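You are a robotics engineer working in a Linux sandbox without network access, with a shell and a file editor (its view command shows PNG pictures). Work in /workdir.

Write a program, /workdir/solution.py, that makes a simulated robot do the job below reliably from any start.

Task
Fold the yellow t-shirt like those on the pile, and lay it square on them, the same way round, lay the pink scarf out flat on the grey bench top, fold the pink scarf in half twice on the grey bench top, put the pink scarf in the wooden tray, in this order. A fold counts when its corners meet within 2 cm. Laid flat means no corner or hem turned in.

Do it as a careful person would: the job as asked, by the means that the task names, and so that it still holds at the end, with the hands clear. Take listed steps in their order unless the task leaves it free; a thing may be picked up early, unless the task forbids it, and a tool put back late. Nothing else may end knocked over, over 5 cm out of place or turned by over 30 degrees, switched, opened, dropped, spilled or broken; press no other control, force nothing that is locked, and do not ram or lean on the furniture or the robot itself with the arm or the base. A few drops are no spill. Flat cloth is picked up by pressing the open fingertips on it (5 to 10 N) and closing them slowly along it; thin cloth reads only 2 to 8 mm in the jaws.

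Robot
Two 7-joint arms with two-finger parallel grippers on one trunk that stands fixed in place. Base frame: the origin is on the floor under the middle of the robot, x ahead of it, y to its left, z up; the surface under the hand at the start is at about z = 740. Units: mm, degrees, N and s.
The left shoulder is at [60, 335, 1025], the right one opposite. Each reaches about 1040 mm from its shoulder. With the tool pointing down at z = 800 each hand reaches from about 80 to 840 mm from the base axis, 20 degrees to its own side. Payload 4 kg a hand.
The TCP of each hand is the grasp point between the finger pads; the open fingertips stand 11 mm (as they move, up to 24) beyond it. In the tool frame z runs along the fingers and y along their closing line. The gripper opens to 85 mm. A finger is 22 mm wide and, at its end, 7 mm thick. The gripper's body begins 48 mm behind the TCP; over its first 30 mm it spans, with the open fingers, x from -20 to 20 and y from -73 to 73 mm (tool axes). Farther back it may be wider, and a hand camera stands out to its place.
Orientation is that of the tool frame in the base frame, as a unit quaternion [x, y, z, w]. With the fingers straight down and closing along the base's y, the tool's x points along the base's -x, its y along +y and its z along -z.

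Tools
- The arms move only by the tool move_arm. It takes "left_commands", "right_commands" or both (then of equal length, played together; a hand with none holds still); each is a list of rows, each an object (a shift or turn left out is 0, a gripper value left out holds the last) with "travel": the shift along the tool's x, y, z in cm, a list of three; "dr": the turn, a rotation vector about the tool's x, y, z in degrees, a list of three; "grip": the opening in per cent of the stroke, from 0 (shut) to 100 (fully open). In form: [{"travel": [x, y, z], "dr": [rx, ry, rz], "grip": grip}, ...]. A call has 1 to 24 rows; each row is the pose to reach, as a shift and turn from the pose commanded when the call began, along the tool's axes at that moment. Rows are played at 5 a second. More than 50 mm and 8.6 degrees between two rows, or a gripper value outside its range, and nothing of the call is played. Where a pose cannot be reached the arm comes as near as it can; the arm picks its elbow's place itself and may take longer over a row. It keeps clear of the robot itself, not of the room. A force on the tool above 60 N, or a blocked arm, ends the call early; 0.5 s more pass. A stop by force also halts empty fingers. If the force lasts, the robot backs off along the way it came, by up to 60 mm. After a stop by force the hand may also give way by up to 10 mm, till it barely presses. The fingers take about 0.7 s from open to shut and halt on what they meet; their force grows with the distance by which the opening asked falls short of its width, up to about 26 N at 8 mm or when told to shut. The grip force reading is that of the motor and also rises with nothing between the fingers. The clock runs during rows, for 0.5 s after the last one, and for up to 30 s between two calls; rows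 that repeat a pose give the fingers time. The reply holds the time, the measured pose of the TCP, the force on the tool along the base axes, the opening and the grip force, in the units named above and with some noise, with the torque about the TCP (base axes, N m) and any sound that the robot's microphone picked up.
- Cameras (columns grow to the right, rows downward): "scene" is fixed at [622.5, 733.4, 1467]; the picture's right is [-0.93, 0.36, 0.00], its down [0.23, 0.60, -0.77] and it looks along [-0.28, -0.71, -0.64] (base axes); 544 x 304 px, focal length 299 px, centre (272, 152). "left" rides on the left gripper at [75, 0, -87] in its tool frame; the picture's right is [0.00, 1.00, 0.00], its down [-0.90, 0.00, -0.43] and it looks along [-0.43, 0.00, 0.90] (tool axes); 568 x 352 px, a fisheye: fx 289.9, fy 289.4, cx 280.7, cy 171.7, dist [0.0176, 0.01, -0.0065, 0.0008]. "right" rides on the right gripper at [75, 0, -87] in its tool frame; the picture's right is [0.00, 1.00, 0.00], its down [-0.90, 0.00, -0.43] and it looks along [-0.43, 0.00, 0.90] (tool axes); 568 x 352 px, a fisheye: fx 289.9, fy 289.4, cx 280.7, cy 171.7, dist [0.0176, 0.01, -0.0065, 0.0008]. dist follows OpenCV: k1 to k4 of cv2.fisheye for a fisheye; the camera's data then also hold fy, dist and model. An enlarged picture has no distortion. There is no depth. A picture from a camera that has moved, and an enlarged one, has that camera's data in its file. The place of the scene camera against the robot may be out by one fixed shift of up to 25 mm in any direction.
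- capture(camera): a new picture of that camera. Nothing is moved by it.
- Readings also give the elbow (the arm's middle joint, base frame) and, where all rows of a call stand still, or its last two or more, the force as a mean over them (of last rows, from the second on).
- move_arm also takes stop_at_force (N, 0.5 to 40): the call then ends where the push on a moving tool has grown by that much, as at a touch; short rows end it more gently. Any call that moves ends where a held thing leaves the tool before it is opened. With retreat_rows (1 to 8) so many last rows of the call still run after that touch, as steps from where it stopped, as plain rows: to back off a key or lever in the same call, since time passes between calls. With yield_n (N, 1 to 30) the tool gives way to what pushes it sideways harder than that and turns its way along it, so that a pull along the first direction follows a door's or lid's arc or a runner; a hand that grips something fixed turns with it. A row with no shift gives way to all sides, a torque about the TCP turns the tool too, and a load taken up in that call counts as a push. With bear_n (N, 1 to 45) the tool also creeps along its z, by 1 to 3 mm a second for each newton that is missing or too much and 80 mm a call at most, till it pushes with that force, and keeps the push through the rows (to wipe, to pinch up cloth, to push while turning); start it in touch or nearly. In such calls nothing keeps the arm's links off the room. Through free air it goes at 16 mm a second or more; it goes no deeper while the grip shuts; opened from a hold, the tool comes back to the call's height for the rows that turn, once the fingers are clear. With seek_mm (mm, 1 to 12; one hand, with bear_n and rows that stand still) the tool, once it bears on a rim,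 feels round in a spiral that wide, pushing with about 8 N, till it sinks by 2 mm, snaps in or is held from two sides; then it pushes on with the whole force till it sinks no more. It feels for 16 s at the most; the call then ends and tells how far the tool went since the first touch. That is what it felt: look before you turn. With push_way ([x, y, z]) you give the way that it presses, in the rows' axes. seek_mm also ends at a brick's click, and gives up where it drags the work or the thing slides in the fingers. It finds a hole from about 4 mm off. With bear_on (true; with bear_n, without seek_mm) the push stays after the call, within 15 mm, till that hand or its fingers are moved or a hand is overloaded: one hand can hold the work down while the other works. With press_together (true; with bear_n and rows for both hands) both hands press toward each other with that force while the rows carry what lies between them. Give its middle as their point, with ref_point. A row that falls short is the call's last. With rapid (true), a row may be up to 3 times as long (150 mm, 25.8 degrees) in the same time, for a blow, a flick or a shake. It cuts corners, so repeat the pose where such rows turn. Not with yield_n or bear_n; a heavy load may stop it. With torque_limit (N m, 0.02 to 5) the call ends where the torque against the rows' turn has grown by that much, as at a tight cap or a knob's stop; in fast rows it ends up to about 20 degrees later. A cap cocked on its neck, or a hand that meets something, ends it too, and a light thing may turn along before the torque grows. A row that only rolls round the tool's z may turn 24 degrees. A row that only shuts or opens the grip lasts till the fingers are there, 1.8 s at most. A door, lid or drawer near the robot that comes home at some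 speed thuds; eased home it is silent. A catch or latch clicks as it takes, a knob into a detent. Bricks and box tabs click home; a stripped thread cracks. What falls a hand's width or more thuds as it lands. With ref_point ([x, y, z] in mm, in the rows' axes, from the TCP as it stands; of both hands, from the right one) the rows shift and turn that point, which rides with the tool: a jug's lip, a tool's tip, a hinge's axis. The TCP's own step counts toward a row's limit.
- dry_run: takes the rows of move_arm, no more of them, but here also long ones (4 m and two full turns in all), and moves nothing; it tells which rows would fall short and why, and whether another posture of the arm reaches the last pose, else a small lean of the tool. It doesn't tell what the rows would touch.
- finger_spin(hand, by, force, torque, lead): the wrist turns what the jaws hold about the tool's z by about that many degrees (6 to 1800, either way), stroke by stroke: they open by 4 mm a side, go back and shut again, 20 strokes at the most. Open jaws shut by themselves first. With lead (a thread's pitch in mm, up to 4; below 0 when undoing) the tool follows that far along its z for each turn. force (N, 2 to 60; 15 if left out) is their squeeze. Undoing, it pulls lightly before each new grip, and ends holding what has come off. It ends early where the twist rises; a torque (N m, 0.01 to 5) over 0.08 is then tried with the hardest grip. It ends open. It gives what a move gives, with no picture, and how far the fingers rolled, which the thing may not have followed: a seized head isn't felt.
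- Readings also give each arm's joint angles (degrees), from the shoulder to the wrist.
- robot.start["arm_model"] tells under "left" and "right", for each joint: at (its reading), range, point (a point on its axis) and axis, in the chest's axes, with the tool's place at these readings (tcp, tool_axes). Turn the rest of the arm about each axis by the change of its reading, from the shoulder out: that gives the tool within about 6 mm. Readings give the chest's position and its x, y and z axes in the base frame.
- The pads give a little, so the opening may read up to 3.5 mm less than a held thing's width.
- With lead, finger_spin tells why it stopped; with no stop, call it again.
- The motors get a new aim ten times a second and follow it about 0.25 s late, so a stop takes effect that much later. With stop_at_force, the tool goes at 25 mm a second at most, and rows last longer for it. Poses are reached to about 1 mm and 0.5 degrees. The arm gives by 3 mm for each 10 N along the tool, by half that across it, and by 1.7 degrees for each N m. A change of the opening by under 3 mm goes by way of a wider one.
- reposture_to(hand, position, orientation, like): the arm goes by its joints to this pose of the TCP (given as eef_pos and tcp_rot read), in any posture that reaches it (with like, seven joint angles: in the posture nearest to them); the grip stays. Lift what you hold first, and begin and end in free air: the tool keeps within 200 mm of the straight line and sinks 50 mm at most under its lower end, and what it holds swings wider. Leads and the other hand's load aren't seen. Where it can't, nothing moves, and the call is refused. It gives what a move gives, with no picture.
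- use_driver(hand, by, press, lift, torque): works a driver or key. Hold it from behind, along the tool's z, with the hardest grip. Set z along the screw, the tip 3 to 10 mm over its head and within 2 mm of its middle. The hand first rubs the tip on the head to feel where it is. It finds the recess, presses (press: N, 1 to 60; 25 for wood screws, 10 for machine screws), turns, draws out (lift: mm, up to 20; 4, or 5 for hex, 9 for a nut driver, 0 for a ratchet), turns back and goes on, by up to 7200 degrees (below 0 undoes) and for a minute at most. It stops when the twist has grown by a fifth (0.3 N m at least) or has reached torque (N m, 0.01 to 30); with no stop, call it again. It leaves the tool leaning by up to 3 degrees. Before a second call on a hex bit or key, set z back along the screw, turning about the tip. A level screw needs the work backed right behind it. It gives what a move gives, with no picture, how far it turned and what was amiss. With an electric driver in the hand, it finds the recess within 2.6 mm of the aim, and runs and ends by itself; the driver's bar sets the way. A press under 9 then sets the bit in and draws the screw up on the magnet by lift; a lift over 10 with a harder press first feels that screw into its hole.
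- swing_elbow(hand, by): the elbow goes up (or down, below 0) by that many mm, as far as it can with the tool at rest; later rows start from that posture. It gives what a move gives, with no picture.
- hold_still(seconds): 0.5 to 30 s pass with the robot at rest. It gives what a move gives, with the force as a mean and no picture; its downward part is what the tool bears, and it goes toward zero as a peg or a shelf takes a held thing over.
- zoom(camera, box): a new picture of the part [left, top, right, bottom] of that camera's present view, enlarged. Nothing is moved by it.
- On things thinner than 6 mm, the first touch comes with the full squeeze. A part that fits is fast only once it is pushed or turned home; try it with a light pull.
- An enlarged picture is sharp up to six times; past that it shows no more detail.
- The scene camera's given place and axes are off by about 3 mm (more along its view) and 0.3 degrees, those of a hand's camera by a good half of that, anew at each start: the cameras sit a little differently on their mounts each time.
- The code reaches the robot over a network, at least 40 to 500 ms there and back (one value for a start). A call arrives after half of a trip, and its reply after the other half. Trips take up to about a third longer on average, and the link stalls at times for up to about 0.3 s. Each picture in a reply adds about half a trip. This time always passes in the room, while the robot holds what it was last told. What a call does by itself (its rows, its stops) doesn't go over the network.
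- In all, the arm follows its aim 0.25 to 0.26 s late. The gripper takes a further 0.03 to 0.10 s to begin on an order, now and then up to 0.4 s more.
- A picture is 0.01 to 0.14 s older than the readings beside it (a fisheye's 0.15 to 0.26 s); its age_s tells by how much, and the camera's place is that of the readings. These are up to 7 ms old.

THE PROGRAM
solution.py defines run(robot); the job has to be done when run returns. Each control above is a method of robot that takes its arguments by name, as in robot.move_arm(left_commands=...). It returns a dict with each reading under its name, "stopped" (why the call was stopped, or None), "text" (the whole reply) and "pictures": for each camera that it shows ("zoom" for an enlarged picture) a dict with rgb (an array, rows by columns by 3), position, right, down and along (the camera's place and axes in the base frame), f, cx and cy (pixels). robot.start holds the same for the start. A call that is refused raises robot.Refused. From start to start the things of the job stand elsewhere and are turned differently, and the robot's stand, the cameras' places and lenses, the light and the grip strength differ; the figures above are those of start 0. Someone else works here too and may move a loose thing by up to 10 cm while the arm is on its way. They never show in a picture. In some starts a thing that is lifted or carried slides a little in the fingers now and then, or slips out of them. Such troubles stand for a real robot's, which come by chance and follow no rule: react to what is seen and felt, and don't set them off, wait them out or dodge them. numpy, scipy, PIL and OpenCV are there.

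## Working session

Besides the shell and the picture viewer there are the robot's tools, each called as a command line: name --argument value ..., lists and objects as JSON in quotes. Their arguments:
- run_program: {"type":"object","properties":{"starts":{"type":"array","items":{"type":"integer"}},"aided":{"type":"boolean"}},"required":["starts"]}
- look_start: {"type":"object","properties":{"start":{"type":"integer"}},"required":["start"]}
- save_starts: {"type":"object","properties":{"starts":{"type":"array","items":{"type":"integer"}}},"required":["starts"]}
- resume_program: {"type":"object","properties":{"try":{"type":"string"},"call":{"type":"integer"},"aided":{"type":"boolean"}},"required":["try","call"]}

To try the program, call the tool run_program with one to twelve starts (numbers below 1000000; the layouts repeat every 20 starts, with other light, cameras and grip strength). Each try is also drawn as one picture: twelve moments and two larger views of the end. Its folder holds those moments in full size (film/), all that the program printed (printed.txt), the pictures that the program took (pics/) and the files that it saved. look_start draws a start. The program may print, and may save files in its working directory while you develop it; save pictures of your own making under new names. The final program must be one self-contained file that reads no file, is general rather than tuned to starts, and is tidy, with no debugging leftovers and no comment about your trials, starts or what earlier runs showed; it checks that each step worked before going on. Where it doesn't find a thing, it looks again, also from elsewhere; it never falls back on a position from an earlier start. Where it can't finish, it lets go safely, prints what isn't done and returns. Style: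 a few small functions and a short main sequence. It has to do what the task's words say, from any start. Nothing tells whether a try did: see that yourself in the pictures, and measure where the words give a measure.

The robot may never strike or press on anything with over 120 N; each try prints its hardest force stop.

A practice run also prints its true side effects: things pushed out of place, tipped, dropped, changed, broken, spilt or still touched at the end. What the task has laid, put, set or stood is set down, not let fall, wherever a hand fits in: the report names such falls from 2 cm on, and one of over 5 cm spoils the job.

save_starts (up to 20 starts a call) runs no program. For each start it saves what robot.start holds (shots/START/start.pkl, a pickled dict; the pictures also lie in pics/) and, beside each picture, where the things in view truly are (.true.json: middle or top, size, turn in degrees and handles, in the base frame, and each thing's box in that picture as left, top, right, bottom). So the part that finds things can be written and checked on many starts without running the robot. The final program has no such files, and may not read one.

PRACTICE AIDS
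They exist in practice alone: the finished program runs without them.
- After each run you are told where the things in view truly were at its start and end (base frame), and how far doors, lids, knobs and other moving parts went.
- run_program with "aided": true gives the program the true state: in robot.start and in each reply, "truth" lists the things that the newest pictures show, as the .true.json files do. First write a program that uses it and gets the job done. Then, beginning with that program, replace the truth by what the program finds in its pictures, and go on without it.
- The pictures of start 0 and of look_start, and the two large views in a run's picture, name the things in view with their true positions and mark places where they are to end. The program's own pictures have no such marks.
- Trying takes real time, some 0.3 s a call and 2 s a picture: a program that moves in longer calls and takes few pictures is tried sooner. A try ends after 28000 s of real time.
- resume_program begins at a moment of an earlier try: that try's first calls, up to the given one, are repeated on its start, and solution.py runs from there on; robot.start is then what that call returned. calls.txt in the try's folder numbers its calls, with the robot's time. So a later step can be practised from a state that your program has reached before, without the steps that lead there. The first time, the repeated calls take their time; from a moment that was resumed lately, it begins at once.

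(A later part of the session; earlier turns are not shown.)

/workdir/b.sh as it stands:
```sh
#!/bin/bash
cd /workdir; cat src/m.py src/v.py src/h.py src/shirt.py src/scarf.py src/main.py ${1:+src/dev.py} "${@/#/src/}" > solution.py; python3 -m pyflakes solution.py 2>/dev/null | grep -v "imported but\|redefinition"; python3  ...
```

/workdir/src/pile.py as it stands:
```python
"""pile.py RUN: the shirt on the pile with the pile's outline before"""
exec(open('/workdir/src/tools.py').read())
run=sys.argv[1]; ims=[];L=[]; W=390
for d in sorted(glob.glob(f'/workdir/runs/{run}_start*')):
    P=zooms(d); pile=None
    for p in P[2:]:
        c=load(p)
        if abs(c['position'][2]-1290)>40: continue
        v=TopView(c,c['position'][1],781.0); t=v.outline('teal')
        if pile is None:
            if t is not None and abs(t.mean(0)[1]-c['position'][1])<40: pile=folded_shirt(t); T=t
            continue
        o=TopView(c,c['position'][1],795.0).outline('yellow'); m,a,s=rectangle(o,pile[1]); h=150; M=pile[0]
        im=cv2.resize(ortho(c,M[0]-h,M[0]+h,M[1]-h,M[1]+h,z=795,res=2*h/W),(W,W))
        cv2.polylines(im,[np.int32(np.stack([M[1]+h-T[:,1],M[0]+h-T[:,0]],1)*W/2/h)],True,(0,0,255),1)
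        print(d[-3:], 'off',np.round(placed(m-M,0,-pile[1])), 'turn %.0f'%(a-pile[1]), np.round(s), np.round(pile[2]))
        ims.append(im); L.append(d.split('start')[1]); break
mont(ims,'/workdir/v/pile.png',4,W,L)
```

View /workdir/v/m.png

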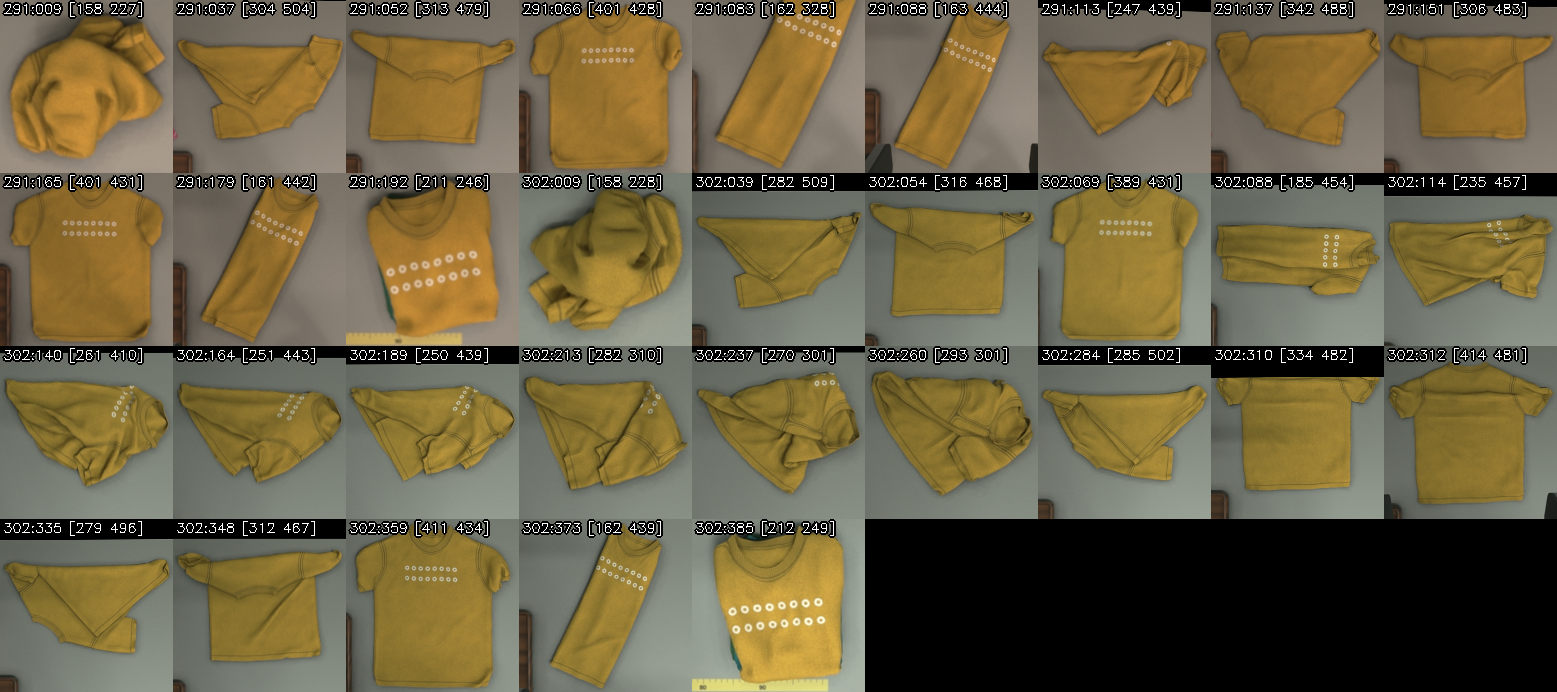

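```bash
cd /workdir && ./b.sh; wc solution.py; python3 -c "import ast;ast.parse(open('solution.py').read())"; grep -n "truth\|open(\|imwrite\|DEBUG" solution.py | head; cp solution.py old/solution_069.py
```

```text
  911  5901 45040 solution.py
```

run_program --starts '[340,341,342,343,344,345,346,347,348,349]'

```text
start 340: the program ran to its end; ended at 356 s after 166 calls; force stops 0; side effects: none; picture: runs/069_start340/film.png
truly, at the start (base frame, mm): yellow t-shirt middle [622.0, -576.0, 774.0], its own corners (two of the hem, then the upper outer ends) [[559.0, -574.0, 742.0], [615.0, -574.0, 741.0], [656.0, -672.0, 741.0], [568.0, -494.0, 741.0]], the middle of its top edge [706.0, -592.0, 745.0], 20% lying open; pink scarf middle [643.0, 284.0, 757.0], its own corners [[676.0, 250.0, 741.0], [706.0, 364.0, 741.0], [545.0, 371.0, 741.0], [535.0, 169.0, 741.0]], 37% lying open; grey bench top top [598.0, -160.0, 740.0], turned 90.0 degrees; wooden tray top [363.0, 240.0, 746.0], turned -90.0 degrees; wooden tray middle [363.0, 240.0, 754.0], turned -90.0 degrees
truly, at the end (base frame, mm): yellow t-shirt middle [354.0, -615.0, 796.0], its own corners (two of the hem, then the upper outer ends) [[432.0, -563.0, 793.0], [453.0, -640.0, 796.0], [407.0, -591.0, 793.0], [423.0, -654.0, 802.0]], the middle of its top edge [461.0, -611.0, 783.0], 26% lying open; pink scarf middle [362.0, 240.0, 749.0], its own corners [[428.0, 150.0, 749.0], [426.0, 148.0, 750.0], [428.0, 149.0, 753.0], [431.0, 152.0, 747.0]], 26% lying open; grey bench top top [598.0, -160.0, 740.0], turned 90.0 degrees; wooden tray top [363.0, 240.0, 746.0], turned -90.0 degrees; wooden tray middle [363.0, 240.0, 754.0], turned -90.0 degrees

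start 341: the program ran to its end; ended at 459 s after 206 calls; force stops 0; side effects: none; picture: runs/069_start341/film.png
truly, at the start (base frame, mm): yellow t-shirt middle [622.0, -576.0, 774.0], its own corners (two of the hem, then the upper outer ends) [[559.0, -574.0, 742.0], [615.0, -574.0, 741.0], [656.0, -672.0, 741.0], [568.0, -494.0, 741.0]], the middle of its top edge [706.0, -592.0, 745.0], 20% lying open; pink scarf middle [643.0, 284.0, 757.0], its own corners [[676.0, 250.0, 741.0], [706.0, 364.0, 741.0], [545.0, 371.0, 741.0], [535.0, 169.0, 741.0]], 37% lying open; grey bench top top [598.0, -160.0, 740.0], turned 90.0 degrees; wooden tray top [363.0, 240.0, 746.0], turned -90.0 degrees; wooden tray middle [363.0, 240.0, 754.0], turned -90.0 degrees; folded teal t-shirt middle [363.0, -580.0, 771.0], turned -93.0 degrees; folded green t-shirt middle [373.0, -580.0, 750.0], turned -95.0 degrees
truly, at the end (base frame, mm): yellow t-shirt middle [363.0, -585.0, 795.0], its own corners (two of the hem, then the upper outer ends) [[445.0, -549.0, 793.0], [459.0, -655.0, 788.0], [442.0, -561.0, 787.0], [422.0, -627.0, 795.0]], the middle of its top edge [473.0, -591.0, 783.0], 28% lying open; pink scarf middle [357.0, 235.0, 749.0], its own corners [[418.0, 142.0, 750.0], [417.0, 140.0, 753.0], [417.0, 145.0, 761.0], [420.0, 144.0, 747.0]], 26% lying open; grey bench top top [598.0, -160.0, 740.0], turned 90.0 degrees; wooden tray top [363.0, 240.0, 746.0], turned -90.0 degrees; wooden tray middle [363.0, 240.0, 754.0], turned -90.0 degrees

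start 342: the program ran to its end; ended at 1163 s after 439 calls; force stops 0; side effects: none; picture: runs/069_start342/film.png
truly, at the start (base frame, mm): yellow t-shirt middle [615.0, -684.0, 774.0], its own corners (two of the hem, then the upper outer ends) [[677.0, -685.0, 742.0], [622.0, -685.0, 741.0], [580.0, -587.0, 741.0], [669.0, -765.0, 741.0]], the middle of its top edge [530.0, -668.0, 745.0], 20% lying open; pink scarf middle [643.0, 184.0, 757.0], its own corners [[676.0, 150.0, 741.0], [706.0, 264.0, 741.0], [545.0, 271.0, 741.0], [535.0, 69.0, 741.0]], 37% lying open; grey bench top top [598.0, -260.0, 740.0], turned 90.0 degrees; wooden tray top [364.0, 122.0, 746.0], turned -90.0 degrees; wooden tray middle [364.0, 122.0, 754.0], turned -90.0 degrees
truly, at the end (base frame, mm): yellow t-shirt middle [711.0, -217.0, 744.0], its own corners (two of the hem, then the upper outer ends) [[498.0, -379.0, 753.0], [487.0, -71.0, 748.0], [811.0, 30.0, 745.0], [817.0, -425.0, 753.0]], the middle of its top edge [892.0, -205.0, 742.0], 93% lying open; pink scarf middle [643.0, 184.0, 757.0], its own corners [[676.0, 150.0, 741.0], [706.0, 264.0, 741.0], [545.0, 271.0, 741.0], [535.0, 69.0, 741.0]], 37% lying open; grey bench top top [598.0, -260.0, 740.0], turned 90.0 degrees; wooden tray top [364.0, 122.0, 746.0], turned -90.0 degrees; folded teal t-shirt middle [362.0, -697.0, 771.0], turned -87.0 degrees; wooden tray middle [364.0, 122.0, 754.0], turned -90.0 degrees; folded green t-shirt middle [373.0, -692.0, 750.0], turned -90.0 degrees
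Not done: fold the t-shirt and lay it on the pile; lay the scarf flat and fold it twice; put the folded scarf in the tray (the t-shirt does not lie flat).

start 343: the program ran to its end; ended at 520 s after 231 calls; force stops 0; side effects: none; picture: runs/069_start343/film.png
truly, at the start (base frame, mm): yellow t-shirt middle [621.0, -576.0, 774.0], its own corners (two of the hem, then the upper outer ends) [[559.0, -574.0, 742.0], [615.0, -575.0, 741.0], [656.0, -672.0, 741.0], [567.0, -494.0, 741.0]], the middle of its top edge [706.0, -592.0, 745.0], 20% lying open; pink scarf middle [643.0, 284.0, 757.0], its own corners [[676.0, 250.0, 741.0], [706.0, 363.0, 741.0], [545.0, 371.0, 741.0], [535.0, 169.0, 741.0]], 37% lying open; grey bench top top [598.0, -160.0, 740.0], turned 90.0 degrees; wooden tray top [363.0, 240.0, 746.0], turned -90.0 degrees; wooden tray middle [363.0, 240.0, 754.0], turned -90.0 degrees
truly, at the end (base frame, mm): yellow t-shirt middle [368.0, -614.0, 795.0], its own corners (two of the hem, then the upper outer ends) [[460.0, -559.0, 789.0], [456.0, -691.0, 786.0], [426.0, -628.0, 788.0], [445.0, -626.0, 799.0]], the middle of its top edge [480.0, -618.0, 782.0], 29% lying open; pink scarf middle [363.0, 236.0, 749.0], its own corners [[427.0, 146.0, 752.0], [428.0, 144.0, 748.0], [428.0, 145.0, 747.0], [432.0, 150.0, 747.0]], 26% lying open; grey bench top top [598.0, -160.0, 740.0], turned 90.0 degrees; wooden tray top [363.0, 240.0, 746.0], turned -90.0 degrees; wooden tray middle [363.0, 240.0, 754.0], turned -90.0 degrees

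start 344: the program ran to its end; ended at 384 s after 165 calls; force stops 0; side effects: none; picture: runs/069_start344/film.png
truly, at the start (base frame, mm): yellow t-shirt middle [621.0, -576.0, 774.0], its own corners (two of the hem, then the upper outer ends) [[559.0, -574.0, 742.0], [615.0, -575.0, 741.0], [656.0, -672.0, 741.0], [567.0, -494.0, 741.0]], the middle of its top edge [706.0, -592.0, 745.0], 20% lying open; pink scarf middle [643.0, 284.0, 757.0], its own corners [[676.0, 250.0, 741.0], [706.0, 363.0, 741.0], [545.0, 371.0, 741.0], [535.0, 169.0, 741.0]], 37% lying open; grey bench top top [598.0, -160.0, 740.0], turned 90.0 degrees; wooden tray top [363.0, 240.0, 746.0], turned -90.0 degrees; wooden tray middle [363.0, 240.0, 754.0], turned -90.0 degrees; folded teal t-shirt middle [358.0, -588.0, 771.0], turned -97.0 degrees; folded green t-shirt middle [368.0, -591.0, 750.0], turned -100.0 degrees
truly, at the end (base frame, mm): yellow t-shirt middle [348.0, -589.0, 798.0], its own corners (two of the hem, then the upper outer ends) [[449.0, -563.0, 788.0], [436.0, -634.0, 792.0], [389.0, -573.0, 788.0], [397.0, -647.0, 810.0]], the middle of its top edge [448.0, -622.0, 788.0], 25% lying open; pink scarf middle [360.0, 237.0, 749.0], its own corners [[420.0, 145.0, 750.0], [421.0, 142.0, 752.0], [417.0, 142.0, 756.0], [424.0, 148.0, 747.0]], 26% lying open; grey bench top top [598.0, -160.0, 740.0], turned 90.0 degrees; wooden tray top [363.0, 240.0, 746.0], turned -90.0 degrees; wooden tray middle [363.0, 240.0, 754.0], turned -90.0 degrees

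start 345: the program ran to its end; ended at 414 s after 185 calls; force stops 0; side effects: none; picture: runs/069_start345/film.png
truly, at the start (base frame, mm): yellow t-shirt middle [621.0, -576.0, 774.0], its own corners (two of the hem, then the upper outer ends) [[559.0, -574.0, 742.0], [615.0, -575.0, 741.0], [656.0, -672.0, 741.0], [567.0, -494.0, 741.0]], the middle of its top edge [706.0, -592.0, 745.0], 20% lying open; pink scarf middle [643.0, 284.0, 757.0], its own corners [[676.0, 250.0, 741.0], [706.0, 363.0, 741.0], [545.0, 371.0, 741.0], [535.0, 169.0, 741.0]], 37% lying open; grey bench top top [598.0, -160.0, 740.0], turned 90.0 degrees; wooden tray top [363.0, 240.0, 746.0], turned -90.0 degrees; wooden tray middle [363.0, 240.0, 754.0], turned -90.0 degrees; folded teal t-shirt middle [369.0, -613.0, 771.0], turned -105.0 degrees; folded green t-shirt middle [379.0, -613.0, 750.0], turned -108.0 degrees
truly, at the end (base frame, mm): yellow t-shirt middle [366.0, -608.0, 794.0], its own corners (two of the hem, then the upper outer ends) [[474.0, -569.0, 787.0], [437.0, -720.0, 789.0], [421.0, -616.0, 787.0], [423.0, -647.0, 800.0]], the middle of its top edge [475.0, -620.0, 783.0], 30% lying open; pink scarf middle [364.0, 238.0, 749.0], its own corners [[438.0, 153.0, 747.0], [438.0, 153.0, 748.0], [444.0, 162.0, 747.0], [440.0, 155.0, 747.0]], 26% lying open; grey bench top top [598.0, -160.0, 740.0], turned 90.0 degrees; wooden tray top [363.0, 240.0, 746.0], turned -90.0 degrees; wooden tray middle [363.0, 240.0, 754.0], turned -90.0 degrees

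start 346: the program ran to its end; ended at 352 s after 163 calls; force stops 0; side effects: none; picture: runs/069_start346/film.png
truly, at the start (base frame, mm): yellow t-shirt middle [621.0, -576.0, 774.0], its own corners (two of the hem, then the upper outer ends) [[559.0, -574.0, 742.0], [615.0, -575.0, 741.0], [656.0, -672.0, 741.0], [567.0, -494.0, 741.0]], the middle of its top edge [706.0, -592.0, 745.0], 20% lying open; pink scarf middle [643.0, 284.0, 757.0], its own corners [[676.0, 250.0, 741.0], [706.0, 363.0, 741.0], [545.0, 371.0, 741.0], [535.0, 169.0, 741.0]], 37% lying open; grey bench top top [598.0, -160.0, 740.0], turned 90.0 degrees; wooden tray top [363.0, 240.0, 746.0], turned -90.0 degrees; wooden tray middle [363.0, 240.0, 754.0], turned -90.0 degrees
truly, at the end (base frame, mm): yellow t-shirt middle [363.0, -586.0, 795.0], its own corners (two of the hem, then the upper outer ends) [[432.0, -510.0, 789.0], [470.0, -624.0, 787.0], [400.0, -532.0, 796.0], [436.0, -613.0, 797.0]], the middle of its top edge [476.0, -593.0, 791.0], 27% lying open; pink scarf middle [363.0, 238.0, 749.0], its own corners [[430.0, 149.0, 748.0], [431.0, 147.0, 749.0], [429.0, 147.0, 752.0], [432.0, 151.0, 747.0]], 26% lying open; grey bench top top [598.0, -160.0, 740.0], turned 90.0 degrees; wooden tray top [363.0, 240.0, 746.0], turned -90.0 degrees; wooden tray middle [363.0, 240.0, 754.0], turned -90.0 degrees

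start 347: the program ran to its end; ended at 370 s after 165 calls; force stops 0; side effects: none; picture: runs/069_start347/film.png
truly, at the start (base frame, mm): yellow t-shirt middle [621.0, -576.0, 774.0], its own corners (two of the hem, then the upper outer ends) [[559.0, -574.0, 742.0], [615.0, -575.0, 741.0], [656.0, -672.0, 741.0], [567.0, -494.0, 741.0]], the middle of its top edge [706.0, -592.0, 745.0], 20% lying open; pink scarf middle [643.0, 284.0, 757.0], its own corners [[676.0, 250.0, 741.0], [706.0, 363.0, 741.0], [545.0, 371.0, 741.0], [535.0, 169.0, 741.0]], 37% lying open; grey bench top top [598.0, -160.0, 740.0], turned 90.0 degrees; wooden tray top [363.0, 240.0, 746.0], turned -90.0 degrees; wooden tray middle [363.0, 240.0, 754.0], turned -90.0 degrees
truly, at the end (base frame, mm): yellow t-shirt middle [374.0, -583.0, 797.0], its own corners (two of the hem, then the upper outer ends) [[464.0, -512.0, 787.0], [471.0, -611.0, 788.0], [413.0, -521.0, 796.0], [437.0, -612.0, 812.0]], the middle of its top edge [483.0, -574.0, 787.0], 26% lying open; pink scarf middle [358.0, 240.0, 749.0], its own corners [[415.0, 144.0, 749.0], [417.0, 143.0, 750.0], [415.0, 145.0, 754.0], [419.0, 148.0, 747.0]], 26% lying open; grey bench top top [598.0, -160.0, 740.0], turned 90.0 degrees; wooden tray top [363.0, 240.0, 746.0], turned -90.0 degrees; wooden tray middle [363.0, 240.0, 754.0], turned -90.0 degrees

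start 348: the program ran to its end; ended at 338 s after 150 calls; force stops 0; side effects: none; picture: runs/069_start348/film.png
truly, at the start (base frame, mm): yellow t-shirt middle [615.0, -284.0, 774.0], its own corners (two of the hem, then the upper outer ends) [[677.0, -286.0, 742.0], [621.0, -285.0, 741.0], [580.0, -188.0, 741.0], [669.0, -366.0, 741.0]], the middle of its top edge [530.0, -268.0, 745.0], 20% lying open; pink scarf middle [643.0, 584.0, 757.0], its own corners [[676.0, 550.0, 741.0], [706.0, 663.0, 741.0], [545.0, 671.0, 741.0], [535.0, 469.0, 741.0]], 37% lying open; grey bench top top [598.0, 140.0, 740.0], turned 90.0 degrees; wooden tray top [361.0, 516.0, 746.0], turned -89.0 degrees; wooden tray middle [361.0, 516.0, 754.0], turned -89.0 degrees; folded teal t-shirt middle [367.0, -264.0, 771.0], turned -101.0 degrees; folded green t-shirt middle [377.0, -267.0, 750.0], turned -103.0 degrees
truly, at the end (base frame, mm): yellow t-shirt middle [367.0, -262.0, 795.0], its own corners (two of the hem, then the upper outer ends) [[466.0, -221.0, 791.0], [436.0, -361.0, 785.0], [441.0, -239.0, 799.0], [438.0, -278.0, 786.0]], the middle of its top edge [473.0, -288.0, 783.0], 29% lying open; pink scarf middle [372.0, 507.0, 750.0], its own corners [[301.0, 419.0, 747.0], [314.0, 410.0, 749.0], [313.0, 410.0, 749.0], [308.0, 418.0, 748.0]], 27% lying open; grey bench top top [598.0, 140.0, 740.0], turned 90.0 degrees; wooden tray top [361.0, 516.0, 746.0], turned -89.0 degrees; wooden tray middle [361.0, 516.0, 754.0], turned -89.0 degrees; folded teal t-shirt middle [367.0, -264.0, 771.0], turned -101.0 degrees; folded green t-shirt middle [377.0, -267.0, 750.0], turned -103.0 degrees

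start 349: the program ran to its end; ended at 421 s after 195 calls; force stops 0; side effects: none; picture: runs/069_start349/film.png
truly, at the start (base frame, mm): yellow t-shirt middle [622.0, -576.0, 774.0], its own corners (two of the hem, then the upper outer ends) [[559.0, -574.0, 742.0], [615.0, -574.0, 741.0], [656.0, -672.0, 741.0], [568.0, -494.0, 741.0]], the middle of its top edge [706.0, -592.0, 745.0], 20% lying open; pink scarf middle [643.0, 284.0, 757.0], its own corners [[676.0, 250.0, 741.0], [706.0, 364.0, 741.0], [545.0, 371.0, 741.0], [535.0, 169.0, 741.0]], 37% lying open; grey bench top top [598.0, -160.0, 740.0], turned 90.0 degrees; wooden tray top [363.0, 240.0, 746.0], turned -90.0 degrees; wooden tray middle [363.0, 240.0, 754.0], turned -90.0 degrees; folded teal t-shirt middle [379.0, -557.0, 771.0], turned -92.0 degrees; folded green t-shirt middle [389.0, -556.0, 750.0], turned -95.0 degrees
truly, at the end (base frame, mm): yellow t-shirt middle [375.0, -560.0, 797.0], its own corners (two of the hem, then the upper outer ends) [[479.0, -511.0, 788.0], [438.0, -596.0, 804.0], [436.0, -540.0, 795.0], [425.0, -608.0, 811.0]], the middle of its top edge [481.0, -572.0, 783.0], 26% lying open; pink scarf middle [358.0, 230.0, 749.0], its own corners [[419.0, 137.0, 749.0], [420.0, 136.0, 750.0], [417.0, 137.0, 752.0], [424.0, 143.0, 747.0]], 26% lying open; grey bench top top [598.0, -160.0, 740.0], turned 90.0 degrees; wooden tray top [363.0, 240.0, 746.0], turned -90.0 degrees; wooden tray middle [363.0, 240.0, 754.0], turned -90.0 degrees
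```

```bash
cd /workdir; timeout 40 python3 src/pile.py 069; cat runs/069_start342/printed.txt | tail -5; cmp solution.py old/solution_069.py
```

```text
340 off [-6. -4.] turn 0 [232. 188.] [218. 177.]
341 off [  2. -11.] turn 1 [232. 210.] [217. 176.]
343 off [4. 4.] turn 1 [230. 215.] [215. 176.]
344 off [-7.  0.] turn -5 [220. 187.] [218. 178.]
345 off [0. 2.] turn 2 [228. 222.] [216. 175.]
346 off [2. 3.] turn -1 [229. 199.] [218. 178.]
347 off [ 3. -6.] turn 1 [227. 193.] [217. 177.]
348 off [1. 5.] turn 2 [228. 224.] [216. 177.]
349 off [ 1. -2.] turn 1 [220. 188.] [215. 176.]
Not done: fold the t-shirt and lay it on the pile; lay the scarf flat and fold it twice; put the folded scarf in the tray (the t-shirt does not lie flat).
```

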